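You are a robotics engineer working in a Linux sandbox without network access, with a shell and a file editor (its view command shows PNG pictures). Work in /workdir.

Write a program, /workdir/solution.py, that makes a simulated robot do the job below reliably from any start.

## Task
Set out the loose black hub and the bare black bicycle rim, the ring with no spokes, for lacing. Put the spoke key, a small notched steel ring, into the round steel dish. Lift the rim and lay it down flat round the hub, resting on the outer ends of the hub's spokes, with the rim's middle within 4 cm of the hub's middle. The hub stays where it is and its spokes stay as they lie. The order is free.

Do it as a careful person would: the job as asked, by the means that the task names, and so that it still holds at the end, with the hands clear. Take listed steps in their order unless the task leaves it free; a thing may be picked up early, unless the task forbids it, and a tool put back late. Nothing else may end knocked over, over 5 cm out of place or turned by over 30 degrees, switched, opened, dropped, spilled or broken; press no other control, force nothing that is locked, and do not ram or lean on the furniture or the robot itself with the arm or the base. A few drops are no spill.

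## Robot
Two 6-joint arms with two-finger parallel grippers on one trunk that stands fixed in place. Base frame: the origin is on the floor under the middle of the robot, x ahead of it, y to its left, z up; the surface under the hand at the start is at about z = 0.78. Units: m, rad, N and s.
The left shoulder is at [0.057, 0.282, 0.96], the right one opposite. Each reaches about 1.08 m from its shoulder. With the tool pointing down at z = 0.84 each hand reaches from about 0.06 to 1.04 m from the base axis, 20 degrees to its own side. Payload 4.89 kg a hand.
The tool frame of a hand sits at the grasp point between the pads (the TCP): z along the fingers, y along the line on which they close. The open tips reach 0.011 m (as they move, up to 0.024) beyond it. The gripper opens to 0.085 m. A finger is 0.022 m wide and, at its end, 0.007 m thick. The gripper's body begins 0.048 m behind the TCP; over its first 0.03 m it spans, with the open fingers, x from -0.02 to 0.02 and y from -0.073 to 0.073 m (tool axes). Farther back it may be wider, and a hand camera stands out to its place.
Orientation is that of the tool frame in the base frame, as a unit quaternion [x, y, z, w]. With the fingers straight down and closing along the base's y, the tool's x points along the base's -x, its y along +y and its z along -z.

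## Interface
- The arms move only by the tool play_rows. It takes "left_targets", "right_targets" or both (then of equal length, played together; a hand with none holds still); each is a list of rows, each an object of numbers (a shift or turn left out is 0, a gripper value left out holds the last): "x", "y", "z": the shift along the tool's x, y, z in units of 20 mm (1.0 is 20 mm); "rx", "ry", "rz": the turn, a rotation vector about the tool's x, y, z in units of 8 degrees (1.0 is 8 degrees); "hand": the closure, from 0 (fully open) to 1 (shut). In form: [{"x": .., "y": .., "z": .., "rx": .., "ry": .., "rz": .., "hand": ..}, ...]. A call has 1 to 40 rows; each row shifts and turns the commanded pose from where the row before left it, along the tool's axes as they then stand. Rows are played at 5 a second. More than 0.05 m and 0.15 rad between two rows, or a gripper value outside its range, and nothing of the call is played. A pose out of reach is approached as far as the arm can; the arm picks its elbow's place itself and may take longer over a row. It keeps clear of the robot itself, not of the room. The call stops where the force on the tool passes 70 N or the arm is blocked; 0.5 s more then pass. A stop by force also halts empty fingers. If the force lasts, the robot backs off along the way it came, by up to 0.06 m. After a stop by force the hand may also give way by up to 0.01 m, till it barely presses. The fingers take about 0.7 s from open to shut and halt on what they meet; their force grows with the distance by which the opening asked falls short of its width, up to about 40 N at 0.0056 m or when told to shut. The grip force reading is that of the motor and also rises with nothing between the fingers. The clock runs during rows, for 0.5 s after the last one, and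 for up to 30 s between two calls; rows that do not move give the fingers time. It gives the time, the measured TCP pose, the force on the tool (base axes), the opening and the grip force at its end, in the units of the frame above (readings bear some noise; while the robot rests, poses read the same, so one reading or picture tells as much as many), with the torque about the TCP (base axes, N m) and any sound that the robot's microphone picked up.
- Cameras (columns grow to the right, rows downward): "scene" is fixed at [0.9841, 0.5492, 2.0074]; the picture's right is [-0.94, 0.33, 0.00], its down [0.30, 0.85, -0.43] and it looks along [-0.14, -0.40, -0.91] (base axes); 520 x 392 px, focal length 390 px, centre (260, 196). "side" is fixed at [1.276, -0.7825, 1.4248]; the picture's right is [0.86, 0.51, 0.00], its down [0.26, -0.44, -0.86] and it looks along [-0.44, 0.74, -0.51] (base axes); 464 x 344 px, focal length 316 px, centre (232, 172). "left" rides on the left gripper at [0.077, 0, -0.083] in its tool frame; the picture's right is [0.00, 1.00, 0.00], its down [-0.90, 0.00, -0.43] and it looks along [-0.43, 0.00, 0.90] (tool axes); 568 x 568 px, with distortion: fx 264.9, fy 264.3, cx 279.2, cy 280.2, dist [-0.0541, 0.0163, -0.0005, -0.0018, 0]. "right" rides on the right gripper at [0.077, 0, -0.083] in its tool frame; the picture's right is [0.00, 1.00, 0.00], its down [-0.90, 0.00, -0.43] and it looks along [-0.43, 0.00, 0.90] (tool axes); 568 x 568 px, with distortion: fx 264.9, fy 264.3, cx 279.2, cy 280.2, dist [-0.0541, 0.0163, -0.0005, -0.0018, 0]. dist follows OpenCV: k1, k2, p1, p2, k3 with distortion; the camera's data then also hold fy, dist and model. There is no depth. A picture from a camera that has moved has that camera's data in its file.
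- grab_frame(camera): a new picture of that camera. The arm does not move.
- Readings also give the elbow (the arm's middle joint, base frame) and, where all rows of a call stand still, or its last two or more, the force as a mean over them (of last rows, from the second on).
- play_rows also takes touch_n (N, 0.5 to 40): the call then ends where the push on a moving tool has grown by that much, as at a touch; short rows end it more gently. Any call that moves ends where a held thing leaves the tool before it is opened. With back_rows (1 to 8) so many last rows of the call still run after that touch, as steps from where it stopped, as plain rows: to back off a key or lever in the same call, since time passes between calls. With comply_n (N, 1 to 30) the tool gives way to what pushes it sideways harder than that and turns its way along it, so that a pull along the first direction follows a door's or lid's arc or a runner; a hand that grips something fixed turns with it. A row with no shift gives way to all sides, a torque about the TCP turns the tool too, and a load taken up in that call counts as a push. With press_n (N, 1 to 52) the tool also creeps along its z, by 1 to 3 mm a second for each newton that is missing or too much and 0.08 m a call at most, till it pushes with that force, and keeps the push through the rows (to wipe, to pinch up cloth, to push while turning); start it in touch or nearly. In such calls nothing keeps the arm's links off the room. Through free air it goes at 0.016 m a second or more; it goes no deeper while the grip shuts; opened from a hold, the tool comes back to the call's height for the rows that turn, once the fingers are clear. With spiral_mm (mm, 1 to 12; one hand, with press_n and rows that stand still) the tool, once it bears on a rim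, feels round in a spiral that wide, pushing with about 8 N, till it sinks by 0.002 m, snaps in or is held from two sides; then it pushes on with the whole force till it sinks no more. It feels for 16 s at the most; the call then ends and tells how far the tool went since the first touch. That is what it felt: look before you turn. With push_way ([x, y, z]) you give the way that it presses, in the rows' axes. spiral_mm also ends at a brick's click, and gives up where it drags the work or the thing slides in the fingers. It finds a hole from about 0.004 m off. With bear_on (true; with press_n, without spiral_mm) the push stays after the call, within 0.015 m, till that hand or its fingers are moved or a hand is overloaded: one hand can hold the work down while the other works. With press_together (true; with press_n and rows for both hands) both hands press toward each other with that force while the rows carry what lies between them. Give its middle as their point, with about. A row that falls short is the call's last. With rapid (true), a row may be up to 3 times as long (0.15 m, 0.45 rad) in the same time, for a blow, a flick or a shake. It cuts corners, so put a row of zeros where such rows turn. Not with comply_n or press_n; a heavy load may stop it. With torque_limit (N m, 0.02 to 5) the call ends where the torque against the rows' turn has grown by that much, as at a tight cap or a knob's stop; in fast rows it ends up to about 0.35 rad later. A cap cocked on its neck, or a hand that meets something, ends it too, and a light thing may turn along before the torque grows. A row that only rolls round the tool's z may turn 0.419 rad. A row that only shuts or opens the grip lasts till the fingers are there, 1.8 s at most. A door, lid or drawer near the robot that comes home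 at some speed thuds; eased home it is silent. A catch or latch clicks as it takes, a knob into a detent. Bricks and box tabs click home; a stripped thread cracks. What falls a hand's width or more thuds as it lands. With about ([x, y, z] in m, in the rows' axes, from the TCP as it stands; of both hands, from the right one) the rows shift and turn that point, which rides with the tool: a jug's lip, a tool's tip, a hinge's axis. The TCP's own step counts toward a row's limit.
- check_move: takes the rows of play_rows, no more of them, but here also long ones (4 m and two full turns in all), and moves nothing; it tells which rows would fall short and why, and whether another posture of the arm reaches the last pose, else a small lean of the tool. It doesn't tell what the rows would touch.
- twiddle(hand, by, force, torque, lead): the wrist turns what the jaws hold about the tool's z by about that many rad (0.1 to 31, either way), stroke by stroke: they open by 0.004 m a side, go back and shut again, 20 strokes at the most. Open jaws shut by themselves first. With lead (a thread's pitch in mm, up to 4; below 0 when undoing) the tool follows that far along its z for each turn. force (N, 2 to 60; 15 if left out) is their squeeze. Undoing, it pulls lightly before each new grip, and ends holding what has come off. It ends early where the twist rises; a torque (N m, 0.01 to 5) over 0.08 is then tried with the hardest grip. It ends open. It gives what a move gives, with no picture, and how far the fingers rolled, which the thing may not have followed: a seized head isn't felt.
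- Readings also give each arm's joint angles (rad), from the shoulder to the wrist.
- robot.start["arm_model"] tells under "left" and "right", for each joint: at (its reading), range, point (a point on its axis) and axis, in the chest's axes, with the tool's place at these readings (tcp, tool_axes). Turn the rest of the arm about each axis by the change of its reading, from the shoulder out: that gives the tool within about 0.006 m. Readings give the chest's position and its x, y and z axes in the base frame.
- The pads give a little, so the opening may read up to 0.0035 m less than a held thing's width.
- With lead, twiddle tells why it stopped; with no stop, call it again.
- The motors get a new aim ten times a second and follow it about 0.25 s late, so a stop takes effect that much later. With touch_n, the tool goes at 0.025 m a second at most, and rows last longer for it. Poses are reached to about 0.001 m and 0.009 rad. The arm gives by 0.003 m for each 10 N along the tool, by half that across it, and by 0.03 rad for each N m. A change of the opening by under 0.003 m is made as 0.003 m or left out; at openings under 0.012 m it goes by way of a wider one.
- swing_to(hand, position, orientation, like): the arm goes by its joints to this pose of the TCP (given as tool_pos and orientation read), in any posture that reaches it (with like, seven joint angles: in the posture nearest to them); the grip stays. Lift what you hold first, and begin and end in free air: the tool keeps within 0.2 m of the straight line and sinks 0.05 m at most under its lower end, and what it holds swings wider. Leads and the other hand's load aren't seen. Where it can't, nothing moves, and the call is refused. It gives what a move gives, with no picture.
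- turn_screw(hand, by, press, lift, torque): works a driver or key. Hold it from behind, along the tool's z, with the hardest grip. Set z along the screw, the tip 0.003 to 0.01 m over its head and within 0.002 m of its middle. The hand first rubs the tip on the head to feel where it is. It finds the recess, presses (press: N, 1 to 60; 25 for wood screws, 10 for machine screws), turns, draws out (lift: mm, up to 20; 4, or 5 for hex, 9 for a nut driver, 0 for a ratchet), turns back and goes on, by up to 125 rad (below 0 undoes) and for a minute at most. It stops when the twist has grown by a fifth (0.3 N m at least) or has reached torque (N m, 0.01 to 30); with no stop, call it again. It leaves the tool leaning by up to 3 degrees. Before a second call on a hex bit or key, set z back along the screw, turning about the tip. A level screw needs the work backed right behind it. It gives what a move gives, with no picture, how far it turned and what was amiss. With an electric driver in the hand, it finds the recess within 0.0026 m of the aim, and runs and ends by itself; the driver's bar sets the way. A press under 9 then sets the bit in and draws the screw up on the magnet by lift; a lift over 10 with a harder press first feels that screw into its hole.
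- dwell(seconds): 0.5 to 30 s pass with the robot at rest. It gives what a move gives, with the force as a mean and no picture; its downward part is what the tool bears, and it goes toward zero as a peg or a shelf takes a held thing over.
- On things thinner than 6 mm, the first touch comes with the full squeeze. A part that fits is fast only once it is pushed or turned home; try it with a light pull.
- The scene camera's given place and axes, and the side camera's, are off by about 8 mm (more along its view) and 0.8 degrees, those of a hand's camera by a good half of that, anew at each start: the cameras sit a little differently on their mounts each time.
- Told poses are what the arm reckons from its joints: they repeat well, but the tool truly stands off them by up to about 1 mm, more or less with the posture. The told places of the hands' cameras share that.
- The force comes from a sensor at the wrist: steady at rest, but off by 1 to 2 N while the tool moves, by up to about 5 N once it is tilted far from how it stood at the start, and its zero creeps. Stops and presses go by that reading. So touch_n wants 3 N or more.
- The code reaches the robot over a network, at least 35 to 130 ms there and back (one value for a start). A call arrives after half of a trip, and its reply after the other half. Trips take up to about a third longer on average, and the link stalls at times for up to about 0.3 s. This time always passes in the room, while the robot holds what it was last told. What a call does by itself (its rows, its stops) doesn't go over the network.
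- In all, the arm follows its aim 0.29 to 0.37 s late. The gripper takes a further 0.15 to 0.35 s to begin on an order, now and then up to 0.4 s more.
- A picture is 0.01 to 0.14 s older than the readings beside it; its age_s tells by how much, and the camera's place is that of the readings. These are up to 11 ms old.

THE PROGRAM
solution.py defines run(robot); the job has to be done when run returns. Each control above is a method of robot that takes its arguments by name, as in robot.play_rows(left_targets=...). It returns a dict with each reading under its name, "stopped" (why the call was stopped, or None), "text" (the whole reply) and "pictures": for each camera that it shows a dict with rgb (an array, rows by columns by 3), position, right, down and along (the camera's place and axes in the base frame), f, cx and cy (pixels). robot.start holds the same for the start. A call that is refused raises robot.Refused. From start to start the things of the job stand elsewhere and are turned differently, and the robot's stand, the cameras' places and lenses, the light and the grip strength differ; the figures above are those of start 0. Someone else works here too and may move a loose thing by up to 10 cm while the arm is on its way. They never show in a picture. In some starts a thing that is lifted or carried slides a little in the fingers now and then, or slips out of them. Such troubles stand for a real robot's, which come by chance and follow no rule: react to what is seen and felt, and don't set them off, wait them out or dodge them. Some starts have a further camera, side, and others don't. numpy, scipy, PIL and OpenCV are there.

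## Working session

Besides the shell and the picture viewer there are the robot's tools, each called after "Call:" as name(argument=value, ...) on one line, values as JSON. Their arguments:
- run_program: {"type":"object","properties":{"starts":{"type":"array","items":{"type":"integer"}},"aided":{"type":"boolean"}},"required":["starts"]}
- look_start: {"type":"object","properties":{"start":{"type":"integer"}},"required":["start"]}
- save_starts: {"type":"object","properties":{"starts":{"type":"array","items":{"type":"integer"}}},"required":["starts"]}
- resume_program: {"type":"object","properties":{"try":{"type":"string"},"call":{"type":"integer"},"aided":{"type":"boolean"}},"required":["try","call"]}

Start 0 reads:
time_s: 0.0
left_tool_pos: [0.5247, 0.2774, 1.0335]
left_orientation: [0.0, 1.0, 0.0, 0.0]
left_ft_force: [0.0, 0.0, 0.0]
left_torque: [0.0, 0.0, 0.0]
left_opening: 0.0851
left_grasp_force: 0.0
left_joint angles: [0.017, -0.021, 0.0, 1.874, 1.854, 1.571, 0.017]
left_elbow: [0.051, 0.4129, 1.3851]
right_tool_pos: [0.5835, -0.1452, 1.0935]
right_orientation: [-0.002, 1.0, -0.001, 0.0]
right_ft_force: [0.0, 0.0, 0.0]
right_torque: [0.0, 0.0, 0.0]
right_opening: 0.0851
right_grasp_force: 0.1
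right_joint angles: [0.255, 0.204, 0.0, 1.47, 1.674, 1.573, 0.251]
right_elbow: [0.142, -0.391, 1.3759]
chest position: [0.0, 0.0002, 0.9602]
chest axes: [[1.0, -0.0002, 0.0], [0.0002, 1.0, 0.0], [0.0, 0.0, 1.0]]
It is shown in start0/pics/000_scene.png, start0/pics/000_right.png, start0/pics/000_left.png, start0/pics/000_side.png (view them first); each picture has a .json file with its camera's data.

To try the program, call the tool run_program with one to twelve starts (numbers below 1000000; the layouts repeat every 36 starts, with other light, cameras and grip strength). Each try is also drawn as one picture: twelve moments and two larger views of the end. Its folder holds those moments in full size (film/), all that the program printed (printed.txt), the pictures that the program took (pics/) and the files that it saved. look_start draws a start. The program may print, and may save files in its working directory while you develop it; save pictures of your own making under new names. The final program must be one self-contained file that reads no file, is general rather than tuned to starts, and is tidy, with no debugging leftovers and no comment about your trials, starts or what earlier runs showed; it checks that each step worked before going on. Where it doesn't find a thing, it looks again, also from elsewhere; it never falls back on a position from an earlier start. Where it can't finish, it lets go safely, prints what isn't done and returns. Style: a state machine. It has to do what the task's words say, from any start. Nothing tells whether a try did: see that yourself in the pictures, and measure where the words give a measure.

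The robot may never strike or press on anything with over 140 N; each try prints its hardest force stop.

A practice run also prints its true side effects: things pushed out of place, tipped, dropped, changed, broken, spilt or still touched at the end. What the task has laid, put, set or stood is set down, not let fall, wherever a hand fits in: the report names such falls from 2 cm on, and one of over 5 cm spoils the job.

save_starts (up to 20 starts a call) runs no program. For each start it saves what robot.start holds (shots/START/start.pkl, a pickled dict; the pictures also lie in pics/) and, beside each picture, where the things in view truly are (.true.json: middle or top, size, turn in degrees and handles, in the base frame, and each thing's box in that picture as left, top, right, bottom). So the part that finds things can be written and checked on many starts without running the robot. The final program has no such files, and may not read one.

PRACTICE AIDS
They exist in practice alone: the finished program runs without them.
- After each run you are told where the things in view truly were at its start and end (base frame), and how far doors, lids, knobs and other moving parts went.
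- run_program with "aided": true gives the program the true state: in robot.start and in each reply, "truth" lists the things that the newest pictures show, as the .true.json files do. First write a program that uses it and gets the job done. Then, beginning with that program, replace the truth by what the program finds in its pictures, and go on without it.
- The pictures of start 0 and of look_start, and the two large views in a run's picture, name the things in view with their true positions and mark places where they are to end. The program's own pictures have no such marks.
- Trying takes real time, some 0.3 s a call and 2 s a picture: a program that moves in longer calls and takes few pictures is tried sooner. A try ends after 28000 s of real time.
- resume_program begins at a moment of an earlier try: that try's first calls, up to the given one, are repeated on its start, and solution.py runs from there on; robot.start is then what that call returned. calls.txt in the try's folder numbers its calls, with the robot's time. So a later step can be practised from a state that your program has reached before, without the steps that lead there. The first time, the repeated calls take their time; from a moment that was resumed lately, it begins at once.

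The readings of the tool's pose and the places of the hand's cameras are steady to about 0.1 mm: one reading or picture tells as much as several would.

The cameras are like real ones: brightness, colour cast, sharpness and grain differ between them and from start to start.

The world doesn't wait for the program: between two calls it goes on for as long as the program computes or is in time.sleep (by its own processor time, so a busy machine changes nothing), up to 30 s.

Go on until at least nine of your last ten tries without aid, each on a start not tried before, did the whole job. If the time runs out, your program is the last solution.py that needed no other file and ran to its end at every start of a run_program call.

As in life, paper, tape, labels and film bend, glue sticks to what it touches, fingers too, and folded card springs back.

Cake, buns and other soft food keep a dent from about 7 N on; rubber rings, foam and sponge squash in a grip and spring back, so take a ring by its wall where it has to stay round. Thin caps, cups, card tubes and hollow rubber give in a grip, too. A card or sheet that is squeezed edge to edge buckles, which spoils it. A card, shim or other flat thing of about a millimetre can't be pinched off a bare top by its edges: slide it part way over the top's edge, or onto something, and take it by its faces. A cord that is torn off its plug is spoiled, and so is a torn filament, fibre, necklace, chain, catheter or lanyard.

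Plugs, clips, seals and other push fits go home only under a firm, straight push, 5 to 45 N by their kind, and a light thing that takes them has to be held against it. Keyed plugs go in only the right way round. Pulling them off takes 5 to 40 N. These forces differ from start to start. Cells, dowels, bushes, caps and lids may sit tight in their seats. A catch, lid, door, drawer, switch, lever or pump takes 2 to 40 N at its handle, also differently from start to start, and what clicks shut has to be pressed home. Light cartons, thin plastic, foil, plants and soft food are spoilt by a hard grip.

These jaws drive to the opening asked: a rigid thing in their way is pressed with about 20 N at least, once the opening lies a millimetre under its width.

```bash
cd /workdir; ls -laR . | head -50; cat start0/pics/*.json
```

```text
.:
total 16
drwxr-xr-x  4 agent agent 4096 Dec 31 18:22 .
drwxr-xr-x 22 root  root  4096 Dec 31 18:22 ..
drwxr-xr-x  2 agent agent 4096 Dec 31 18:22 pics
drwxr-xr-x  3 agent agent 4096 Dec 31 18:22 start0

./pics:
total 8
drwxr-xr-x 2 agent agent 4096 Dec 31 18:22 .
drwxr-xr-x 4 agent agent 4096 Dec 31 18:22 ..

./start0:
total 12
drwxr-xr-x 3 agent agent 4096 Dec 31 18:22 .
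drwxr-xr-x 4 agent agent 4096 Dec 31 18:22 ..
drwxr-xr-x 2 agent agent 4096 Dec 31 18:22 pics

./start0/pics:
total 1552
drwxr-xr-x 2 agent agent   4096 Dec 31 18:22 .
drwxr-xr-x 3 agent agent   4096 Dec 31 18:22 ..
-rw-r--r-- 1 agent agent    275 Jan  1  1970 000_left.json
-rw-r--r-- 1 agent agent 464755 Jan  1  1970 000_left.png
-rw-r--r-- 1 agent agent    274 Jan  1  1970 000_right.json
-rw-r--r-- 1 agent agent 405744 Jan  1  1970 000_right.png
-rw-r--r-- 1 agent agent    197 Jan  1  1970 000_scene.json
-rw-r--r-- 1 agent agent 393769 Jan  1  1970 000_scene.png
-rw-r--r-- 1 agent agent    197 Jan  1  1970 000_side.json
-rw-r--r-- 1 agent agent 287072 Jan  1  1970 000_side.png
{"position": [0.4478, 0.2774, 1.1168], "right": [0.0002, 1.0, 0.0009], "down": [0.9024, -0.0005, 0.4309], "along": [0.4309, 0.0008, -0.9024], "f": 264.9, "cx": 279.2, "cy": 280.2, "fy": 264.3, "dist": [-0.0541, 0.0163, -0.0005, -0.0018, 0], "model": "radial", "age_s": 0.033}{"position": [0.507, -0.1455, 1.1762], "right": [-0.0034, 1.0, -0.0005], "down": [0.9023, 0.0033, 0.4311], "along": [0.4311, 0.001, -0.9023], "f": 264.9, "cx": 279.2, "cy": 280.2, "fy": 264.3, "dist": [-0.0541, 0.0163, -0.0005, -0.0018, 0], "model": "radial", "age_s": 0.03}{"position": [0.9841, 0.5492, 2.0074], "right": [-0.9435, 0.3312, 0.0], "down": [0.2998, 0.8539, -0.4253], "along": [-0.1409, -0.4013, -0.905], "f": 390.4, "cx": 260.0, "cy": 196.0, "age_s": 0.086}{"position": [1.276, -0.7825, 1.4248], "right": [0.8617, 0.5074, 0.0], "down": [0.2599, -0.4414, -0.8588], "along": [-0.4358, 0.7401, -0.5122], "f": 316.5, "cx": 232.0, "cy": 172.0, "age_s": 0.081}
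```

View /workdir/start0/pics/000_scene.png

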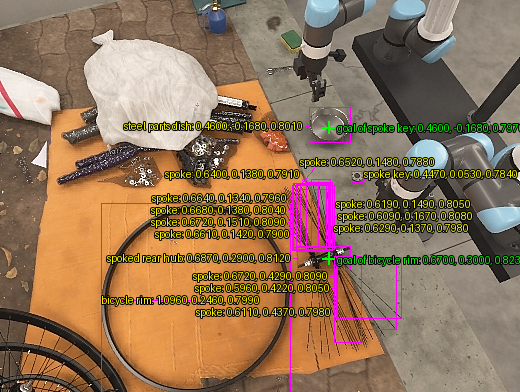

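View /workdir/start0/pics/000_right.png

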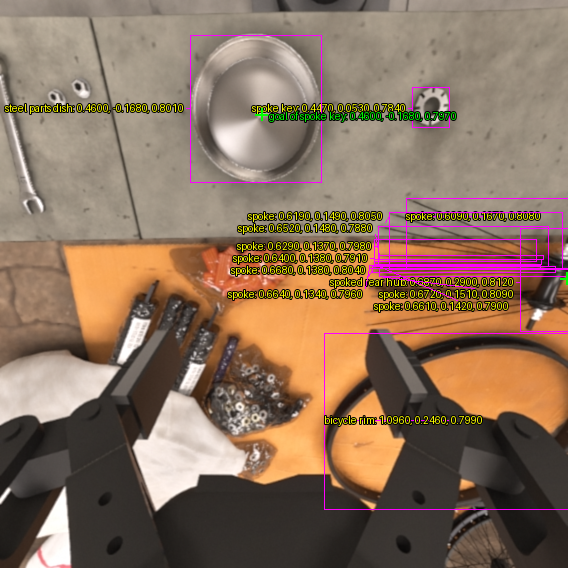

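View /workdir/start0/pics/000_left.png

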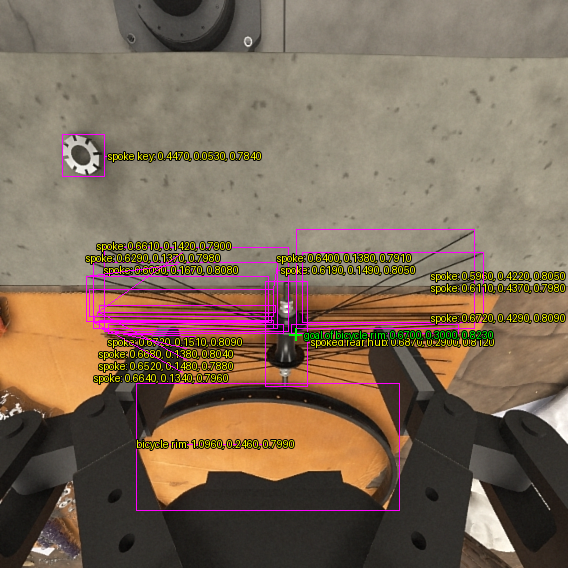

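View /workdir/start0/pics/000_side.png

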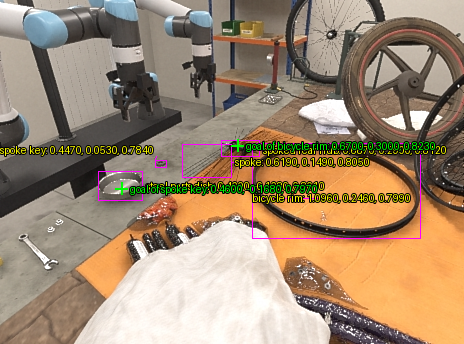

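Call:
save_starts(starts=[0,1,2,3,4,5,6,7,8,9,10,11,12,13,14,15,16,17,18,19])

```text
shots/0: start.pkl, pics/000_scene.true.json, pics/000_right.true.json, pics/000_left.true.json, pics/000_side.true.json
shots/1: start.pkl, pics/000_scene.true.json, pics/000_right.true.json, pics/000_left.true.json, pics/000_side.true.json
shots/2: start.pkl, pics/000_scene.true.json, pics/000_right.true.json, pics/000_left.true.json, pics/000_side.true.json
shots/3: start.pkl, pics/000_scene.true.json, pics/000_right.true.json, pics/000_left.true.json, pics/000_side.true.json
shots/4: start.pkl, pics/000_scene.true.json, pics/000_right.true.json, pics/000_left.true.json, pics/000_side.true.json
shots/5: start.pkl, pics/000_scene.true.json, pics/000_right.true.json, pics/000_left.true.json, pics/000_side.true.json
shots/6: start.pkl, pics/000_scene.true.json, pics/000_right.true.json, pics/000_left.true.json, pics/000_side.true.json
shots/7: start.pkl, pics/000_scene.true.json, pics/000_right.true.json, pics/000_left.true.json, pics/000_side.true.json
shots/8: start.pkl, pics/000_scene.true.json, pics/000_right.true.json, pics/000_left.true.json, pics/000_side.true.json
shots/9: start.pkl, pics/000_scene.true.json, pics/000_right.true.json, pics/000_left.true.json, pics/000_side.true.json
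shots/10: start.pkl, pics/000_scene.true.json, pics/000_right.true.json, pics/000_left.true.json, pics/000_side.true.json
shots/11: start.pkl, pics/000_scene.true.json, pics/000_right.true.json, pics/000_left.true.json, pics/000_side.true.json
shots/12: start.pkl, pics/000_scene.true.json, pics/000_right.true.json, pics/000_left.true.json, pics/000_side.true.json
shots/13: start.pkl, pics/000_scene.true.json, pics/000_right.true.json, pics/000_left.true.json, pics/000_side.true.json
shots/14: start.pkl, pics/000_scene.true.json, pics/000_right.true.json, pics/000_left.true.json, pics/000_side.true.json
shots/15: start.pkl, pics/000_scene.true.json, pics/000_right.true.json, pics/000_left.true.json, pics/000_side.true.json
shots/16: start.pkl, pics/000_scene.true.json, pics/000_right.true.json, pics/000_left.true.json, pics/000_side.true.json
shots/17: start.pkl, pics/000_scene.true.json, pics/000_right.true.json, pics/000_left.true.json, pics/000_side.true.json
shots/18: start.pkl, pics/000_scene.true.json, pics/000_right.true.json, pics/000_left.true.json, pics/000_side.true.json
shots/19: start.pkl, pics/000_scene.true.json, pics/000_right.true.json, pics/000_left.true.json, pics/000_side.true.json
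```

```bash
cd /workdir; nproc; free -g; python3 -c "import numpy, scipy, cv2, sys; print(sys.version, numpy.__version__, scipy.__version__, cv2.__version__)"; pip list 2>/dev/null | head -50
```

```text
2
               total        used        free      shared  buff/cache   available
Mem:               3           0           3           0           0           3
Swap:              0           0           0
3.13.15 (main, Aug  5 2026, 12:25:43) [GCC 15.3.0] 2.3.5 1.16.1 4.12.0
```

```bash
cd /workdir; ls -R shots/0; cat shots/0/pics/000_scene.true.json; echo; python3 -c "
import pickle
d=pickle.load(open('shots/0/start.pkl','rb'))
for k,v in d.items():
    if k=='pictures':
        for c,p in v.items(): print(c,{a:(b.shape if hasattr(b,'shape') else b) for a,b in p.items()})
    else: print(k,repr(v))
"
```

```text
shots/0:
pics
start.pkl

shots/0/pics:
000_left.json
000_left.png
000_left.true.json
000_right.json
000_right.png
000_right.true.json
000_scene.json
000_scene.png
000_scene.true.json
000_side.json
000_side.png
000_side.true.json
{"time_s": 0.0, "things": [{"name": "spoke key", "centre": [0.447, 0.053, 0.784], "size": [0.04, 0.04, 0.009], "yaw": 73.0, "tilt": 0, "foot_top_z": [0.78, 0.789], "box": [351, 171, 363, 182]}, {"name": "steel parts dish", "centre": [0.46, -0.168, 0.801], "size": [0.15, 0.146, 0.042], "yaw": 55.0, "tilt": 0, "foot_top_z": [0.78, 0.822], "box": [309, 107, 350, 142]}, {"name": "bicycle rim", "centre": [1.096, 0.246, 0.799], "size": [0.574, 0.574, 0.03], "yaw": -87.0, "tilt": 0, "foot_top_z": [0.784, 0.814], "box": [101, 203, 290, 392]}, {"name": "spoked rear hub", "centre": [0.687, 0.29, 0.812], "size": [0.057, 0.056, 0.18], "yaw": -90.0, "tilt": 90, "foot_top_z": [0.784, 0.84], "box": [297, 246, 350, 269]}, {"name": "spoke", "centre":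 [0.609, 0.167, 0.808], "moves": "turns", "axis": [-1.0, 0.0, 0.0], "pivot": [0.655, 0.29, 0.834], "now": -102.4, "shut_open": [-132.0, 132.0], "box": [326, 185, 334, 249]}, {"name": "spoke", "centre": [0.619, 0.149, 0.805], "moves": "turns", "axis": [-1.0, 0.0, 0.0], "pivot": [0.655, 0.276, 0.829], "now": -60.9, "shut_open": [-132.0, 132.0], "box": [318, 182, 332, 247]}, {"name": "spoke", "centre": [0.596, 0.422, 0.805], "moves": "turns", "axis": [-1.0, 0.0, 0.0], "pivot": [0.655, 0.304, 0.829], "now": 61.4, "shut_open": [-132.0, 132.0], "box": [336, 257, 401, 318]}, {"name": "spoke", "centre": [0.629, 0.137, 0.798], "moves": "turns", "axis": [-1.0, 0.0, 0.0], "pivot": [0.655, 0.268, 0.816], "now": -17.8, "shut_open": [-132.0, 132.0], "box": [311, 179, 330, 246]}, {"name": "spoke", "centre": [0.672, 0.151, 0.809], "moves": "turns", "axis": [-1.0, 0.0, 0.0], "pivot": [0.66, 0.282, 0.833], "now": -80.5, "shut_open": [-132.0, 132.0], "box": [292, 189, 332, 250]}, {"name": "spoke", "centre": [0.611, 0.437, 0.798], "moves": "turns", "axis": [-1.0, 0.0, 0.0], "pivot": [0.655, 0.312, 0.816], "now": 17.8, "shut_open": [-132.0, 132.0], "box": [337, 261, 396, 329]}, {"name": "spoke", "centre": [0.64, 0.138, 0.791], "moves": "turns", "axis": [-1.0, 0.0, 0.0], "pivot": [0.655, 0.27, 0.801], "now": 25.7, "shut_open": [-132.0, 132.0], "box": [306, 182, 329, 250]}, {"name": "spoke", "centre": [0.668, 0.138, 0.804], "moves": "turns", "axis": [-1.0, 0.0, 0.0], "pivot": [0.66, 0.27, 0.823], "now": -38.4, "shut_open": [-132.0, 132.0], "box": [292, 185, 329, 247]}, {"name": "spoke", "centre": [0.652, 0.148, 0.788], "moves": "turns", "axis": [-1.0, 0.0, 0.0], "pivot": [0.655, 0.282, 0.791], "now": 68.6, "shut_open": [-132.0, 132.0], "box": [300, 185, 328, 246]}, {"name": "spoke", "centre":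 [0.672, 0.429, 0.809], "moves": "turns", "axis": [-1.0, 0.0, 0.0], "pivot": [0.66, 0.298, 0.833], "now": 80.2, "shut_open": [-132.0, 132.0], "box": [334, 256, 361, 342]}, {"name": "spoke", "centre": [0.664, 0.134, 0.796], "moves": "turns", "axis": [-1.0, 0.0, 0.0], "pivot": [0.66, 0.268, 0.808], "now": 4.9, "shut_open": [-132.0, 132.0], "box": [293, 183, 329, 249]}, {"name": "spoke", "centre": [0.661, 0.142, 0.79], "moves": "turns", "axis": [-1.0, 0.0, 0.0], "pivot": [0.66, 0.275, 0.795], "now": 47.8, "shut_open": [-132.0, 132.0], "box": [296, 184, 329, 251]}]}
stopped None
text 'time_s: 0.0\nleft_tool_pos: [0.5247, 0.2774, 1.0335]\nleft_orientation: [0.0, 1.0, 0.0, 0.0]\nleft_ft_force: [0.0, 0.0, 0.0]\nleft_torque: [0.0, 0.0, 0.0]\nleft_opening: 0.0851\nleft_grasp_force: 0.0\nleft_joint angles: [0.017, -0.021, 0.0, 1.874, 1.854, 1.571, 0.017]\nleft_elbow: [0.051, 0.4129, 1.3851]\nright_tool_pos: [0.5835, -0.1452, 1.0935]\nright_orientation: [-0.002, 1.0, -0.001, 0.0]\nright_ft_force: [0.0, 0.0, 0.0]\nright_torque: [0.0, 0.0, 0.0]\nright_opening: 0.0851\nright_grasp_force: 0.1\nright_joint angles: [0.255, 0.204, 0.0, 1.47, 1.674, 1.573, 0.251]\nright_elbow: [0.142, -0.391, 1.3759]\nchest position: [0.0, 0.0002, 0.9602]\nchest axes: [[1.0, -0.0002, 0.0], [0.0002, 1.0, 0.0], [0.0, 0.0, 1.0]]'
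time_s 0.0
left_tool_pos [0.5247, 0.2774, 1.0335]
left_orientation [0.0, 1.0, 0.0, 0.0]
left_ft_force [0.0, 0.0, 0.0]
left_torque [0.0, 0.0, 0.0]
left_opening 0.0851
left_grasp_force 0.0
left_joint angles [0.017, -0.021, 0.0, 1.874, 1.854, 1.571, 0.017]
left_elbow [0.051, 0.4129, 1.3851]
right_tool_pos [0.5835, -0.1452, 1.0935]
right_orientation [-0.002, 1.0, -0.001, 0.0]
right_ft_force [0.0, 0.0, 0.0]
right_torque [0.0, 0.0, 0.0]
right_opening 0.0851
right_grasp_force 0.1
right_joint angles [0.255, 0.204, 0.0, 1.47, 1.674, 1.573, 0.251]
right_elbow [0.142, -0.391, 1.3759]
chest position [0.0, 0.0002, 0.9602]
chest axes [[1.0, -0.0002, 0.0], [0.0002, 1.0, 0.0], [0.0, 0.0, 1.0]]
scene {'position': (3,), 'right': (3,), 'down': (3,), 'along': (3,), 'f': 390.4, 'cx': 260.0, 'cy': 196.0, 'age_s': 0.086, 'rgb': (392, 520, 3)}
right {'position': (3,), 'right': (3,), 'down': (3,), 'along': (3,), 'f': 264.9, 'cx': 279.2, 'cy': 280.2, 'fy': 264.3, 'dist': (5,), 'model': 'radial', 'age_s': 0.03, 'rgb': (568, 568, 3)}
left {'position': (3,), 'right': (3,), 'down': (3,), 'along': (3,), 'f': 264.9, 'cx': 279.2, 'cy': 280.2, 'fy': 264.3, 'dist': (5,), 'model': 'radial', 'age_s': 0.033, 'rgb': (568, 568, 3)}
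side {'position': (3,), 'right': (3,), 'down': (3,), 'along': (3,), 'f': 316.5, 'cx': 232.0, 'cy': 172.0, 'age_s': 0.081, 'rgb': (344, 464, 3)}
arm_model {'left': {'at': [0.01815, -0.02182, 0.0, 1.87483, 1.85284, 1.57097, 0.01815], 'range': [[-2.96706, 2.96706], [-1.65806, 1.95477], [0.0, 0.0], [0.03491, 2.86234], [-1.15192, 4.76475], [-2.96706, 2.96706], [-3.05433, 3.05433]], 'point': [[0.06, 0.42, 0.0], [0.0575, 0.282, 0.0], [0.0575, 0.282, 0.0], [0.0506, 0.4132, 0.4249], [0.427, 0.4063, 0.3157], [0.4247, 0.2794, 0.3157], [0.5247, 0.2776, 0.2157]], 'axis': [[0.0, 0.0, -1.0], [0.0181, 0.9998, 0.0], [0.0, 0.0, 0.0], [0.0181, 0.9998, 0.0], [-0.0181, -0.9998, 0.0], [0.9998, -0.0181, -0.0001], [0.0001, -0.0002, 1.0]], 'slides': [False, False, False, False, False, False, False], 'tcp': [0.5247, 0.2776, 0.0737], 'tool_axes': [[-1.0, -0.0001, 0.0001], [-0.0001, 1.0, 0.0002], [-0.0001, 0.0002, -1.0]]}, 'right': {'at': [0.25569, 0.2042, 0.0, 1.47027, 1.67412, 1.57184, 0.25185], 'range': [[-2.96706, 2.96706], [-1.65806, 1.95477], [0.0, 0.0], [0.03491, 2.86234], [-1.15192, 4.76475], [-2.96706, 2.96706], [-3.05433, 3.05433]], 'point': [[0.06, -0.42, 0.0], [0.0251, -0.2865, 0.0], [0.0251, -0.2865, 0.0], [0.1416, -0.3914, 0.4162], [0.5189, -0.2928, 0.3756], [0.4867, -0.17, 0.3756], [0.5835, -0.1448, 0.2756]], 'axis': [[0.0, 0.0, 1.0], [-0.2529, 0.9675, 0.0], [0.0, 0.0, 0.0], [-0.2529, 0.9675, 0.0], [0.2529, -0.9675, 0.0], [-0.9675, -0.2529, 0.0003], [0.0, -0.0011, -1.0]], 'slides': [False, False, False, False, False, False, False], 'tcp': [0.5835, -0.145, 0.1335], 'tool_axes': [[-1.0, -0.0037, 0.0001], [-0.0037, 1.0, -0.0011], [0.0, -0.0011, -1.0]]}}
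```

Call:
save_starts(starts=[20,21,22,23,24,25,26,27,28,29,30,31,32,33,34,35])

```text
shots/20: start.pkl, pics/000_scene.true.json, pics/000_right.true.json, pics/000_left.true.json, pics/000_side.true.json
shots/21: start.pkl, pics/000_scene.true.json, pics/000_right.true.json, pics/000_left.true.json, pics/000_side.true.json
shots/22: start.pkl, pics/000_scene.true.json, pics/000_right.true.json, pics/000_left.true.json, pics/000_side.true.json
shots/23: start.pkl, pics/000_scene.true.json, pics/000_right.true.json, pics/000_left.true.json, pics/000_side.true.json
shots/24: start.pkl, pics/000_scene.true.json, pics/000_right.true.json, pics/000_left.true.json, pics/000_side.true.json
shots/25: start.pkl, pics/000_scene.true.json, pics/000_right.true.json, pics/000_left.true.json, pics/000_side.true.json
shots/26: start.pkl, pics/000_scene.true.json, pics/000_right.true.json, pics/000_left.true.json, pics/000_side.true.json
shots/27: start.pkl, pics/000_scene.true.json, pics/000_right.true.json, pics/000_left.true.json, pics/000_side.true.json
shots/28: start.pkl, pics/000_scene.true.json, pics/000_right.true.json, pics/000_left.true.json, pics/000_side.true.json
shots/29: start.pkl, pics/000_scene.true.json, pics/000_right.true.json, pics/000_left.true.json, pics/000_side.true.json
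shots/30: start.pkl, pics/000_scene.true.json, pics/000_right.true.json, pics/000_left.true.json, pics/000_side.true.json
shots/31: start.pkl, pics/000_scene.true.json, pics/000_right.true.json, pics/000_left.true.json, pics/000_side.true.json
shots/32: start.pkl, pics/000_scene.true.json, pics/000_right.true.json, pics/000_left.true.json, pics/000_side.true.json
shots/33: start.pkl, pics/000_scene.true.json, pics/000_right.true.json, pics/000_left.true.json, pics/000_side.true.json
shots/34: start.pkl, pics/000_scene.true.json, pics/000_right.true.json, pics/000_left.true.json, pics/000_side.true.json
shots/35: start.pkl, pics/000_scene.true.json, pics/000_right.true.json, pics/000_left.true.json, pics/000_side.true.json
```

```bash
cd /workdir; mkdir -p dev; cat > dev/truth.py <<'E'
import json,glob,pickle,os
import numpy as np
def truth(s):
    T={}; sp=[]
    for f in sorted(glob.glob(f'/workdir/shots/{s}/pics/*.true.json')):
        for t in json.load(open(f))['things']:
            if t['name']=='spoke':
                if not any(x['pivot']==t['pivot'] for x in sp): sp.append(t)
            else: T[t['name']]=t
    T['spokes']=sp
    return T
def start(s): return pickle.load(open(f'/workdir/shots/{s}/start.pkl','rb'))
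def starts(): return sorted(int(x) for x in os.listdir('/workdir/shots'))
if __name__=='__main__':
    for s in starts():
        T=truth(s); d=start(s)
        print(s, list(d['pictures']), 'L',d['left_tool_pos'],'R',d['right_tool_pos'],'chest',d['chest position'])
        for k,t in T.items():
            if k!='spokes': print('    ',k,t['centre'],t['size'],t['yaw'],t['tilt'],t['foot_top_z'])
E
python3 dev/truth.py
```

```text
0 ['scene', 'right', 'left', 'side'] L [0.5247, 0.2774, 1.0335] R [0.5835, -0.1452, 1.0935] chest [0.0, 0.0002, 0.9602]
     spoke key [0.447, 0.053, 0.784] [0.04, 0.04, 0.009] 73.0 0 [0.78, 0.789]
     steel parts dish [0.46, -0.168, 0.801] [0.15, 0.146, 0.042] 55.0 0 [0.78, 0.822]
     bicycle rim [1.096, 0.246, 0.799] [0.574, 0.574, 0.03] -87.0 0 [0.784, 0.814]
     spoked rear hub [0.687, 0.29, 0.812] [0.057, 0.056, 0.18] -90.0 90 [0.784, 0.84]
1 ['scene', 'right', 'left', 'side'] L [0.5731, 0.3538, 1.1238] R [0.5727, -0.1593, 1.0962] chest [-0.0001, -0.0002, 0.9601]
     spoke key [0.385, -0.066, 0.784] [0.04, 0.04, 0.009] 33.0 0 [0.78, 0.789]
     steel parts dish [0.377, -0.213, 0.801] [0.15, 0.146, 0.042] 35.0 0 [0.78, 0.822]
     bicycle rim [1.046, 0.296, 0.799] [0.574, 0.574, 0.03] -87.0 0 [0.784, 0.814]
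     spoked rear hub [0.637, 0.34, 0.812] [0.057, 0.056, 0.18] -90.0 90 [0.784, 0.84]
     reflector bag [0.632, -0.164, 0.811] [0.19, 0.108, 0.054] -90.0 0 [0.784, 0.838]
2 ['scene', 'right', 'left', 'side'] L [0.5096, 0.2343, 1.1415] R [0.6283, -0.1952, 1.0972] chest [-0.0001, -0.0001, 0.96]
     spoke key [0.432, 0.125, 0.784] [0.04, 0.04, 0.009] -32.0 0 [0.78, 0.789]
     steel parts dish [0.428, -0.28, 0.801] [0.15, 0.146, 0.042] -98.0 0 [0.78, 0.822]
     bicycle rim [1.046, 0.196, 0.799] [0.574, 0.574, 0.03] -87.0 0 [0.784, 0.814]
     spoked rear hub [0.637, 0.24, 0.812] [0.057, 0.056, 0.18] -90.0 90 [0.784, 0.84]
     reflector bag [0.632, -0.264, 0.811] [0.19, 0.108, 0.054] -90.0 0 [0.784, 0.838]
     green parts bag [0.837, -0.23, 0.811] [0.113, 0.151, 0.053] -90.0 0 [0.784, 0.837]
     bolt bag [0.875, -0.272, 0.835] [0.146, 0.124, 0.092] -90.0 1 [0.788, 0.882]
     wrapped seat post [0.833, -0.311, 0.796] [0.101, 0.196, 0.025] -90.0 0 [0.784, 0.809]
3 ['scene', 'right', 'left', 'side'] L [0.5148, 0.2233, 1.1421] R [0.6073, -0.2491, 1.0478] chest [0.0001, 0.0001, 0.96]
     spoke key [0.488, 0.035, 0.784] [0.04, 0.04, 0.009] -40.0 0 [0.78, 0.789]
     steel parts dish [0.445, -0.329, 0.801] [0.15, 0.146, 0.042] 94.0 0 [0.78, 0.822]
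     bicycle rim [1.046, 0.196, 0.799] [0.574, 0.574, 0.03] -87.0 0 [0.784, 0.814]
     spoked rear hub [0.637, 0.24, 0.812] [0.057, 0.056, 0.18] -90.0 90 [0.784, 0.84]
     reflector bag [0.632, -0.264, 0.811] [0.19, 0.108, 0.054] -90.0 0 [0.784, 0.838]
     green parts bag [0.837, -0.23, 0.811] [0.113, 0.151, 0.053] -90.0 0 [0.784, 0.837]
     wrapped seat post [0.833, -0.311, 0.796] [0.101, 0.196, 0.025] -90.0 0 [0.784, 0.809]
     bolt bag [0.875, -0.272, 0.835] [0.146, 0.124, 0.092] -90.0 1 [0.788, 0.882]
     black wrapped seat post [0.79, -0.432, 0.798] [0.168, 0.276, 0.027] -90.0 0 [0.784, 0.811]
4 ['scene', 'right', 'left', 'side'] L [0.509, 0.383, 1.1397] R [0.5566, -0.0678, 1.0751] chest [0.0002, 0.0001, 0.96]
     spoke key [0.435, 0.128, 0.784] [0.04, 0.04, 0.009] 129.0 0 [0.78, 0.789]
     steel parts dish [0.362, -0.073, 0.801] [0.15, 0.146, 0.042] 89.0 0 [0.78, 0.822]
     bicycle rim [1.046, 0.296, 0.799] [0.574, 0.574, 0.03] -87.0 0 [0.784, 0.814]
     spoked rear hub [0.637, 0.34, 0.812] [0.057, 0.056, 0.18] -90.0 90 [0.784, 0.84]
     reflector bag [0.632, -0.164, 0.811] [0.19, 0.108, 0.054] -90.0 0 [0.784, 0.838]
5 ['scene', 'right', 'left', 'side'] L [0.557, 0.3866, 1.1245] R [0.5475, -0.1207, 1.1071] chest [-0.0, 0.0001, 0.96]
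     spoke key [0.407, 0.118, 0.784] [0.04, 0.04, 0.009] 162.0 0 [0.78, 0.789]
     steel parts dish [0.384, -0.154, 0.801] [0.15, 0.146, 0.042] -43.0 0 [0.78, 0.822]
     bicycle rim [0.996, 0.246, 0.799] [0.574, 0.574, 0.03] -87.0 0 [0.784, 0.814]
     spoked rear hub [0.587, 0.29, 0.812] [0.057, 0.056, 0.18] -90.0 90 [0.784, 0.84]
     reflector bag [0.583, -0.214, 0.811] [0.19, 0.108, 0.054] -90.0 0 [0.784, 0.838]
6 ['scene', 'right', 'left', 'side'] L [0.5984, 0.5301, 1.1089] R [0.5585, -0.0477, 1.074] chest [0.0, -0.0, 0.9599]
     spoke key [0.429, 0.115, 0.784] [0.04, 0.04, 0.009] -146.0 0 [0.78, 0.789]
     steel parts dish [0.436, -0.06, 0.801] [0.15, 0.146, 0.042] 33.0 0 [0.78, 0.822]
     bicycle rim [1.046, 0.246, 0.799] [0.574, 0.574, 0.03] -87.0 0 [0.784, 0.814]
     spoked rear hub [0.637, 0.29, 0.812] [0.057, 0.056, 0.18] -90.0 90 [0.784, 0.84]
     reflector bag [0.632, -0.214, 0.811] [0.19, 0.108, 0.054] -90.0 0 [0.784, 0.838]
7 ['scene', 'right', 'left', 'side'] L [0.447, 0.4059, 1.0764] R [0.5579, -0.0512, 1.0992] chest [-0.0002, 0.0, 0.9599]
     spoke key [0.439, 0.137, 0.784] [0.04, 0.04, 0.009] 62.0 0 [0.78, 0.789]
     steel parts dish [0.323, -0.084, 0.801] [0.15, 0.146, 0.042] -66.0 0 [0.78, 0.822]
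     bicycle rim [0.996, 0.246, 0.799] [0.574, 0.574, 0.03] -87.0 0 [0.784, 0.814]
     spoked rear hub [0.587, 0.29, 0.812] [0.057, 0.056, 0.18] -90.0 90 [0.784, 0.84]
8 ['scene', 'right', 'left', 'side'] L [0.6419, 0.3161, 1.0662] R [0.5265, -0.1921, 1.1379] chest [-0.0, -0.0001, 0.9602]
     spoke key [0.411, -0.033, 0.784] [0.04, 0.04, 0.009] -28.0 0 [0.78, 0.789]
     steel parts dish [0.426, -0.172, 0.801] [0.15, 0.146, 0.042] -14.0 0 [0.78, 0.822]
     bicycle rim [1.046, 0.246, 0.799] [0.574, 0.574, 0.03] -87.0 0 [0.784, 0.814]
     spoked rear hub [0.637, 0.29, 0.812] [0.057, 0.056, 0.18] -90.0 90 [0.784, 0.84]
9 ['scene', 'right', 'left', 'side'] L [0.5517, 0.4192, 1.068] R [0.4696, -0.0698, 1.1357] chest [-0.0, -0.0, 0.9599]
     spoke key [0.403, 0.295, 0.784] [0.04, 0.04, 0.009] 146.0 0 [0.78, 0.789]
     steel parts dish [0.397, -0.093, 0.801] [0.15, 0.146, 0.042] -163.0 0 [0.78, 0.822]
     bicycle rim [1.046, 0.246, 0.799] [0.574, 0.574, 0.03] -87.0 0 [0.784, 0.814]
     spoked rear hub [0.637, 0.29, 0.812] [0.057, 0.056, 0.18] -90.0 90 [0.784, 0.84]
10 ['scene', 'right', 'left', 'side'] L [0.5327, 0.3818, 1.1314] R [0.6015, -0.183, 1.0383] chest [0.0, -0.0, 0.96]
     spoke key [0.381, -0.028, 0.784] [0.04, 0.04, 0.009] 26.0 0 [0.78, 0.789]
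     steel parts dish [0.394, -0.195, 0.801] [0.15, 0.146, 0.042] 7.0 0 [0.78, 0.822]
     bicycle rim [0.996, 0.246, 0.799] [0.574, 0.574, 0.03] -87.0 0 [0.784, 0.814]
     spoked rear hub [0.587, 0.29, 0.812] [0.057, 0.056, 0.18] -90.0 90 [0.784, 0.84]
     reflector bag [0.582, -0.214, 0.811] [0.19, 0.108, 0.054] -90.0 0 [0.784, 0.838]
     green parts bag [0.787, -0.18, 0.811] [0.113, 0.151, 0.053] -90.0 0 [0.784, 0.837]
     bolt bag [0.825, -0.222, 0.835] [0.146, 0.124, 0.092] -90.0 1 [0.788, 0.882]
     wrapped seat post [0.783, -0.261, 0.796] [0.101, 0.196, 0.025] -90.0 0 [0.784, 0.809]
     black wrapped seat post [0.74, -0.382, 0.798] [0.168, 0.276, 0.027] -90.0 0 [0.784, 0.811]
11 ['scene', 'right', 'left', 'side'] L [0.4562, 0.4681, 1.0397] R [0.5589, -0.04, 1.0765] chest [-0.0001, 0.0001, 0.9599]
     spoke key [0.459, 0.277, 0.784] [0.04, 0.04, 0.009] -57.0 0 [0.78, 0.789]
     steel parts dish [0.439, -0.108, 0.801] [0.15, 0.146, 0.042] 163.0 0 [0.78, 0.822]
     bicycle rim [1.046, 0.296, 0.799] [0.574, 0.574, 0.03] -87.0 0 [0.784, 0.814]
     spoked rear hub [0.637, 0.34, 0.812] [0.057, 0.056, 0.18] -90.0 90 [0.784, 0.84]
     reflector bag [0.632, -0.164, 0.811] [0.19, 0.108, 0.054] -90.0 0 [0.784, 0.838]
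12 ['scene', 'right', 'left', 'side'] L [0.5321, 0.3411, 1.061] R [0.5564, -0.0667, 1.0584] chest [-0.0001, 0.0, 0.9601]
     spoke key [0.55, 0.186, 0.784] [0.04, 0.04, 0.009] -107.0 0 [0.78, 0.789]
     steel parts dish [0.387, -0.177, 0.801] [0.15, 0.146, 0.042] 39.0 0 [0.78, 0.822]
     bicycle rim [1.046, 0.246, 0.799] [0.574, 0.574, 0.03] -87.0 0 [0.784, 0.814]
     spoked rear hub [0.637, 0.29, 0.812] [0.057, 0.056, 0.18] -90.0 90 [0.784, 0.84]
     reflector bag [0.632, -0.214, 0.811] [0.19, 0.108, 0.054] -90.0 0 [0.784, 0.838]
13 ['scene', 'right', 'left', 'side'] L [0.5578, 0.415, 1.0351] R [0.5495, -0.1116, 1.1109] chest [0.0001, 0.0001, 0.96]
     spoke key [0.376, 0.138, 0.784] [0.04, 0.04, 0.009] 34.0 0 [0.78, 0.789]
     steel parts dish [0.422, -0.195, 0.801] [0.15, 0.146, 0.042] -123.0 0 [0.78, 0.822]
     bicycle rim [1.096, 0.296, 0.799] [0.574, 0.574, 0.03] -87.0 0 [0.784, 0.814]
     spoked rear hub [0.687, 0.34, 0.812] [0.057, 0.056, 0.18] -90.0 90 [0.784, 0.84]
14 ['scene', 'right', 'left', 'side'] L [0.6568, 0.4659, 1.1028] R [0.5573, -0.0666, 1.0366] chest [0.0001, 0.0002, 0.9601]
     spoke key [0.554, 0.076, 0.784] [0.04, 0.04, 0.009] 104.0 0 [0.78, 0.789]
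     steel parts dish [0.481, -0.077, 0.801] [0.15, 0.146, 0.042] 62.0 0 [0.78, 0.822]
     bicycle rim [1.096, 0.246, 0.799] [0.574, 0.574, 0.03] -87.0 0 [0.784, 0.814]
     spoked rear hub [0.687, 0.29, 0.812] [0.057, 0.056, 0.18] -90.0 90 [0.784, 0.84]
     reflector bag [0.682, -0.214, 0.811] [0.19, 0.108, 0.054] -90.0 0 [0.784, 0.838]
15 ['scene', 'right', 'left', 'side'] L [0.5048, 0.3142, 1.1289] R [0.5476, -0.1204, 1.1382] chest [0.0, 0.0, 0.9601]
     spoke key [0.576, -0.099, 0.784] [0.04, 0.04, 0.009] 123.0 0 [0.78, 0.789]
     steel parts dish [0.438, -0.135, 0.801] [0.15, 0.146, 0.042] -172.0 0 [0.78, 0.822]
     bicycle rim [1.096, 0.296, 0.799] [0.574, 0.574, 0.03] -87.0 0 [0.784, 0.814]
     spoked rear hub [0.687, 0.34, 0.812] [0.057, 0.056, 0.18] -90.0 90 [0.784, 0.84]
     reflector bag [0.683, -0.164, 0.811] [0.19, 0.108, 0.054] -90.0 0 [0.784, 0.838]
16 ['scene', 'right', 'left', 'side'] L [0.5772, 0.4402, 1.0937] R [0.5411, -0.1458, 1.0412] chest [0.0001, -0.0001, 0.96]
     spoke key [0.48, -0.196, 0.784] [0.04, 0.04, 0.009] 59.0 0 [0.78, 0.789]
     steel parts dish [0.418, -0.034, 0.801] [0.15, 0.146, 0.042] -9.0 0 [0.78, 0.822]
     bicycle rim [0.996, 0.296, 0.799] [0.574, 0.574, 0.03] -87.0 0 [0.784, 0.814]
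     spoked rear hub [0.587, 0.34, 0.812] [0.057, 0.056, 0.18] -90.0 90 [0.784, 0.84]
     reflector bag [0.582, -0.164, 0.811] [0.19, 0.108, 0.054] -90.0 0 [0.784, 0.838]
17 ['scene', 'right', 'left', 'side'] L [0.605, 0.5107, 1.0586] R [0.5556, -0.0821, 1.1169] chest [0.0001, 0.0001, 0.9604]
     spoke key [0.317, 0.15, 0.784] [0.04, 0.04, 0.009] 85.0 0 [0.78, 0.789]
     steel parts dish [0.384, -0.197, 0.801] [0.15, 0.146, 0.042] -107.0 0 [0.78, 0.822]
     bicycle rim [1.046, 0.246, 0.799] [0.574, 0.574, 0.03] -87.0 0 [0.784, 0.814]
     spoked rear hub [0.637, 0.29, 0.812] [0.057, 0.056, 0.18] -90.0 90 [0.784, 0.84]
18 ['scene', 'right', 'left', 'side'] L [0.6601, 0.2919, 1.0548] R [0.6569, -0.3025, 1.0472] chest [-0.0002, -0.0, 0.9601]
     spoke key [0.422, -0.168, 0.784] [0.04, 0.04, 0.009] -88.0 0 [0.78, 0.789]
     steel parts dish [0.479, -0.325, 0.801] [0.15, 0.146, 0.042] -88.0 0 [0.78, 0.822]
     bicycle rim [1.046, 0.196, 0.799] [0.574, 0.574, 0.03] -87.0 0 [0.784, 0.814]
     spoked rear hub [0.637, 0.24, 0.812] [0.057, 0.056, 0.18] -90.0 90 [0.784, 0.84]
     reflector bag [0.632, -0.264, 0.811] [0.19, 0.108, 0.054] -90.0 0 [0.784, 0.838]
19 ['scene', 'right', 'left', 'side'] L [0.6354, 0.4801, 1.0968] R [0.5984, -0.0876, 1.0645] chest [0.0, 0.0, 0.96]
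     spoke key [0.566, -0.049, 0.784] [0.04, 0.04, 0.009] 73.0 0 [0.78, 0.789]
     steel parts dish [0.412, -0.096, 0.801] [0.15, 0.146, 0.042] 2.0 0 [0.78, 0.822]
     bicycle rim [1.096, 0.296, 0.799] [0.574, 0.574, 0.03] -87.0 0 [0.784, 0.814]
     spoked rear hub [0.687, 0.34, 0.812] [0.057, 0.056, 0.18] -90.0 90 [0.784, 0.84]
     reflector bag [0.682, -0.164, 0.811] [0.19, 0.108, 0.054] -90.0 0 [0.784, 0.838]
20 ['scene', 'right', 'left', 'side'] L [0.6418, 0.2641, 1.0666] R [0.5275, -0.189, 1.1418] chest [0.0002, -0.0, 0.9602]
     spoke key [0.475, -0.118, 0.784] [0.04, 0.04, 0.009] -38.0 0 [0.78, 0.789]
     steel parts dish [0.357, -0.152, 0.801] [0.15, 0.146, 0.042] -89.0 0 [0.78, 0.822]
     bicycle rim [1.046, 0.196, 0.799] [0.574, 0.574, 0.03] -87.0 0 [0.784, 0.814]
     spoked rear hub [0.637, 0.24, 0.812] [0.057, 0.056, 0.18] -90.0 90 [0.784, 0.84]
21 ['scene', 'right', 'left', 'side'] L [0.6356, 0.4099, 1.1275] R [0.5476, -0.1191, 1.1326] chest [0.0001, -0.0, 0.9601]
     spoke key [0.493, 0.118, 0.784] [0.04, 0.04, 0.009] 153.0 0 [0.78, 0.789]
     steel parts dish [0.445, -0.193, 0.801] [0.15, 0.146, 0.042] -127.0 0 [0.78, 0.822]
     bicycle rim [1.046, 0.196, 0.799] [0.574, 0.574, 0.03] -87.0 0 [0.784, 0.814]
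     spoked rear hub [0.637, 0.24, 0.812] [0.057, 0.056, 0.18] -90.0 90 [0.784, 0.84]
22 ['scene', 'right', 'left', 'side'] L [0.5334, 0.3204, 1.1168] R [0.5522, -0.0963, 1.0592] chest [-0.0001, -0.0, 0.96]
     spoke key [0.36, 0.082, 0.784] [0.04, 0.04, 0.009] -11.0 0 [0.78, 0.789]
     steel parts dish [0.421, -0.219, 0.801] [0.15, 0.146, 0.042] 69.0 0 [0.78, 0.822]
     bicycle rim [1.046, 0.246, 0.799] [0.574, 0.574, 0.03] -87.0 0 [0.784, 0.814]
     spoked rear hub [0.637, 0.29, 0.812] [0.057, 0.056, 0.18] -90.0 90 [0.784, 0.84]
     reflector bag [0.632, -0.214, 0.811] [0.19, 0.108, 0.054] -90.0 0 [0.784, 0.838]
23 ['scene', 'right', 'left', 'side'] L [0.6385, 0.4424, 1.1315] R [0.5376, -0.158, 1.0591] chest [-0.0001, 0.0001, 0.9602]
     spoke key [0.359, -0.014, 0.784] [0.04, 0.04, 0.009] 110.0 0 [0.78, 0.789]
     steel parts dish [0.43, -0.214, 0.801] [0.15, 0.146, 0.042] -161.0 0 [0.78, 0.822]
     bicycle rim [1.046, 0.246, 0.799] [0.574, 0.574, 0.03] -87.0 0 [0.784, 0.814]
     spoked rear hub [0.637, 0.29, 0.812] [0.057, 0.056, 0.18] -90.0 90 [0.784, 0.84]
     reflector bag [0.632, -0.214, 0.811] [0.19, 0.108, 0.054] -90.0 0 [0.784, 0.838]
24 ['scene', 'right', 'left', 'side'] L [0.5973, 0.288, 1.0567] R [0.5373, -0.1592, 1.0583] chest [0.0, -0.0001, 0.96]
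     spoke key [0.464, -0.022, 0.784] [0.04, 0.04, 0.009] 58.0 0 [0.78, 0.789]
     steel parts dish [0.46, -0.222, 0.801] [0.15, 0.146, 0.042] 172.0 0 [0.78, 0.822]
     bicycle rim [1.096, 0.246, 0.799] [0.574, 0.574, 0.03] -87.0 0 [0.784, 0.814]
     spoked rear hub [0.687, 0.29, 0.812] [0.057, 0.056, 0.18] -90.0 90 [0.784, 0.84]
     reflector bag [0.682, -0.214, 0.811] [0.19, 0.108, 0.054] -90.0 0 [0.784, 0.838]
25 ['scene', 'right', 'left', 'side'] L [0.5607, 0.4695, 1.0777] R [0.5541, -0.084, 1.0373] chest [-0.0001, -0.0001, 0.9601]
     spoke key [0.387, 0.099, 0.784] [0.04, 0.04, 0.009] -137.0 0 [0.78, 0.789]
     steel parts dish [0.424, -0.036, 0.801] [0.15, 0.146, 0.042] 177.0 0 [0.78, 0.822]
     bicycle rim [1.046, 0.246, 0.799] [0.574, 0.574, 0.03] -87.0 0 [0.784, 0.814]
     spoked rear hub [0.637, 0.29, 0.812] [0.057, 0.056, 0.18] -90.0 90 [0.784, 0.84]
     reflector bag [0.632, -0.214, 0.811] [0.19, 0.108, 0.054] -90.0 0 [0.784, 0.838]
26 ['scene', 'right', 'left', 'side'] L [0.4666, 0.3915, 1.1286] R [0.5593, -0.0296, 1.0475] chest [-0.0, 0.0, 0.96]
     spoke key [0.43, 0.156, 0.784] [0.04, 0.04, 0.009] -79.0 0 [0.78, 0.789]
     steel parts dish [0.335, -0.019, 0.801] [0.15, 0.146, 0.042] 93.0 0 [0.78, 0.822]
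     bicycle rim [0.996, 0.246, 0.799] [0.574, 0.574, 0.03] -87.0 0 [0.784, 0.814]
     spoked rear hub [0.587, 0.29, 0.812] [0.057, 0.056, 0.18] -90.0 90 [0.784, 0.84]
     reflector bag [0.582, -0.214, 0.811] [0.19, 0.108, 0.054] -90.0 0 [0.784, 0.838]
27 ['scene', 'right', 'left', 'side'] L [0.5118, 0.3902, 1.1382] R [0.5425, -0.1372, 1.0941] chest [0.0, -0.0002, 0.96]
     spoke key [0.425, 0.106, 0.784] [0.04, 0.04, 0.009] 175.0 0 [0.78, 0.789]
     steel parts dish [0.342, -0.14, 0.801] [0.15, 0.146, 0.042] -176.0 0 [0.78, 0.822]
     bicycle rim [0.996, 0.246, 0.799] [0.574, 0.574, 0.03] -87.0 0 [0.784, 0.814]
     spoked rear hub [0.587, 0.29, 0.812] [0.057, 0.056, 0.18] -90.0 90 [0.784, 0.84]
     reflector bag [0.582, -0.214, 0.811] [0.19, 0.108, 0.054] -90.0 0 [0.784, 0.838]
28 ['scene', 'right', 'left', 'side'] L [0.5581, 0.5106, 1.0869] R [0.4691, -0.0752, 1.1293] chest [-0.0001, 0.0001, 0.9599]
     spoke key [0.474, 0.194, 0.784] [0.04, 0.04, 0.009] -17.0 0 [0.78, 0.789]
     steel parts dish [0.406, -0.083, 0.801] [0.15, 0.146, 0.042] 59.0 0 [0.78, 0.822]
     bicycle rim [1.046, 0.296, 0.799] [0.574, 0.574, 0.03] -87.0 0 [0.784, 0.814]
     spoked rear hub [0.637, 0.34, 0.812] [0.057, 0.056, 0.18] -90.0 90 [0.784, 0.84]
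29 ['scene', 'right', 'left', 'side'] L [0.4832, 0.2839, 1.1341] R [0.5308, -0.1803, 1.1159] chest [0.0, 0.0001, 0.96]
     spoke key [0.351, 0.017, 0.784] [0.04, 0.04, 0.009] -87.0 0 [0.78, 0.789]
     steel parts dish [0.375, -0.265, 0.801] [0.15, 0.146, 0.042] -147.0 0 [0.78, 0.822]
     bicycle rim [0.996, 0.246, 0.799] [0.574, 0.574, 0.03] -87.0 0 [0.784, 0.814]
     spoked rear hub [0.587, 0.29, 0.812] [0.057, 0.056, 0.18] -90.0 90 [0.784, 0.84]
     reflector bag [0.582, -0.214, 0.811] [0.19, 0.108, 0.054] -90.0 0 [0.784, 0.838]
30 ['scene', 'right', 'left', 'side'] L [0.6336, 0.3031, 1.1175] R [0.5187, -0.212, 1.0992] chest [-0.0001, 0.0001, 0.9601]
     spoke key [0.461, -0.039, 0.784] [0.04, 0.04, 0.009] -37.0 0 [0.78, 0.789]
     steel parts dish [0.459, -0.245, 0.801] [0.15, 0.146, 0.042] -2.0 0 [0.78, 0.822]
     bicycle rim [1.096, 0.196, 0.799] [0.574, 0.574, 0.03] -87.0 0 [0.784, 0.814]
     spoked rear hub [0.687, 0.24, 0.812] [0.057, 0.056, 0.18] -90.0 90 [0.784, 0.84]
     reflector bag [0.682, -0.264, 0.811] [0.19, 0.108, 0.054] -90.0 0 [0.784, 0.838]
31 ['scene', 'right', 'left', 'side'] L [0.5263, 0.3133, 1.0942] R [0.531, -0.18, 1.0625] chest [-0.0, 0.0, 0.9598]
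     spoke key [0.484, 0.004, 0.784] [0.04, 0.04, 0.009] 108.0 0 [0.78, 0.789]
     steel parts dish [0.454, -0.25, 0.801] [0.15, 0.146, 0.042] 135.0 0 [0.78, 0.822]
     bicycle rim [1.046, 0.196, 0.799] [0.574, 0.574, 0.03] -87.0 0 [0.784, 0.814]
     spoked rear hub [0.637, 0.24, 0.812] [0.057, 0.056, 0.18] -90.0 90 [0.784, 0.84]
     reflector bag [0.632, -0.264, 0.811] [0.19, 0.108, 0.054] -90.0 0 [0.784, 0.838]
32 ['scene', 'right', 'left', 'side'] L [0.4886, 0.2754, 1.1131] R [0.5482, -0.1159, 1.1036] chest [-0.0001, 0.0002, 0.9598]
     spoke key [0.456, 0.083, 0.784] [0.04, 0.04, 0.009] -119.0 0 [0.78, 0.789]
     steel parts dish [0.484, -0.206, 0.801] [0.15, 0.146, 0.042] 1.0 0 [0.78, 0.822]
     bicycle rim [1.046, 0.296, 0.799] [0.574, 0.574, 0.03] -87.0 0 [0.784, 0.814]
     spoked rear hub [0.637, 0.34, 0.812] [0.057, 0.056, 0.18] -90.0 90 [0.784, 0.84]
     reflector bag [0.633, -0.164, 0.811] [0.19, 0.108, 0.054] -90.0 0 [0.784, 0.838]
33 ['scene', 'right', 'left', 'side'] L [0.645, 0.4414, 1.101] R [0.5457, -0.13, 1.0658] chest [-0.0002, 0.0002, 0.9601]
     spoke key [0.46, 0.037, 0.784] [0.04, 0.04, 0.009] 2.0 0 [0.78, 0.789]
     steel parts dish [0.48, -0.19, 0.801] [0.15, 0.146, 0.042] -2.0 0 [0.78, 0.822]
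     bicycle rim [1.096, 0.296, 0.799] [0.574, 0.574, 0.03] -87.0 0 [0.784, 0.814]
     spoked rear hub [0.687, 0.34, 0.812] [0.057, 0.056, 0.18] -90.0 90 [0.784, 0.84]
     reflector bag [0.682, -0.164, 0.811] [0.19, 0.108, 0.054] -90.0 0 [0.784, 0.838]
34 ['scene', 'right', 'left', 'side'] L [0.5972, 0.3522, 1.0706] R [0.6496, -0.1857, 1.0453] chest [0.0, 0.0, 0.9598]
     spoke key [0.526, 0.031, 0.784] [0.04, 0.04, 0.009] 94.0 0 [0.78, 0.789]
     steel parts dish [0.389, -0.191, 0.801] [0.15, 0.146, 0.042] -42.0 0 [0.78, 0.822]
     bicycle rim [1.046, 0.246, 0.799] [0.574, 0.574, 0.03] -87.0 0 [0.784, 0.814]
     spoked rear hub [0.637, 0.29, 0.812] [0.057, 0.056, 0.18] -90.0 90 [0.784, 0.84]
     reflector bag [0.632, -0.214, 0.811] [0.19, 0.108, 0.054] -90.0 0 [0.784, 0.838]
35 ['scene', 'right', 'left', 'side'] L [0.576, 0.263, 1.1335] R [0.5754, -0.2085, 1.0529] chest [0.0002, -0.0002, 0.9599]
     spoke key [0.384, -0.054, 0.784] [0.04, 0.04, 0.009] 119.0 0 [0.78, 0.789]
     steel parts dish [0.386, -0.273, 0.801] [0.15, 0.146, 0.042] -81.0 0 [0.78, 0.822]
     bicycle rim [0.996, 0.246, 0.799] [0.574, 0.574, 0.03] -87.0 0 [0.784, 0.814]
     spoked rear hub [0.587, 0.29, 0.812] [0.057, 0.056, 0.18] -90.0 90 [0.784, 0.84]
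     reflector bag [0.582, -0.214, 0.811] [0.19, 0.108, 0.054] -90.0 0 [0.784, 0.838]
     green parts bag [0.787, -0.18, 0.811] [0.113, 0.151, 0.053] -90.0 0 [0.784, 0.837]
     bolt bag [0.825, -0.222, 0.835] [0.146, 0.124, 0.092] -90.0 1 [0.788, 0.882]
     wrapped seat post [0.783, -0.261, 0.796] [0.101, 0.196, 0.025] -90.0 0 [0.784, 0.809]
     black wrapped seat post [0.74, -0.382, 0.798] [0.168, 0.276, 0.027] -90.0 0 [0.784, 0.811]
```

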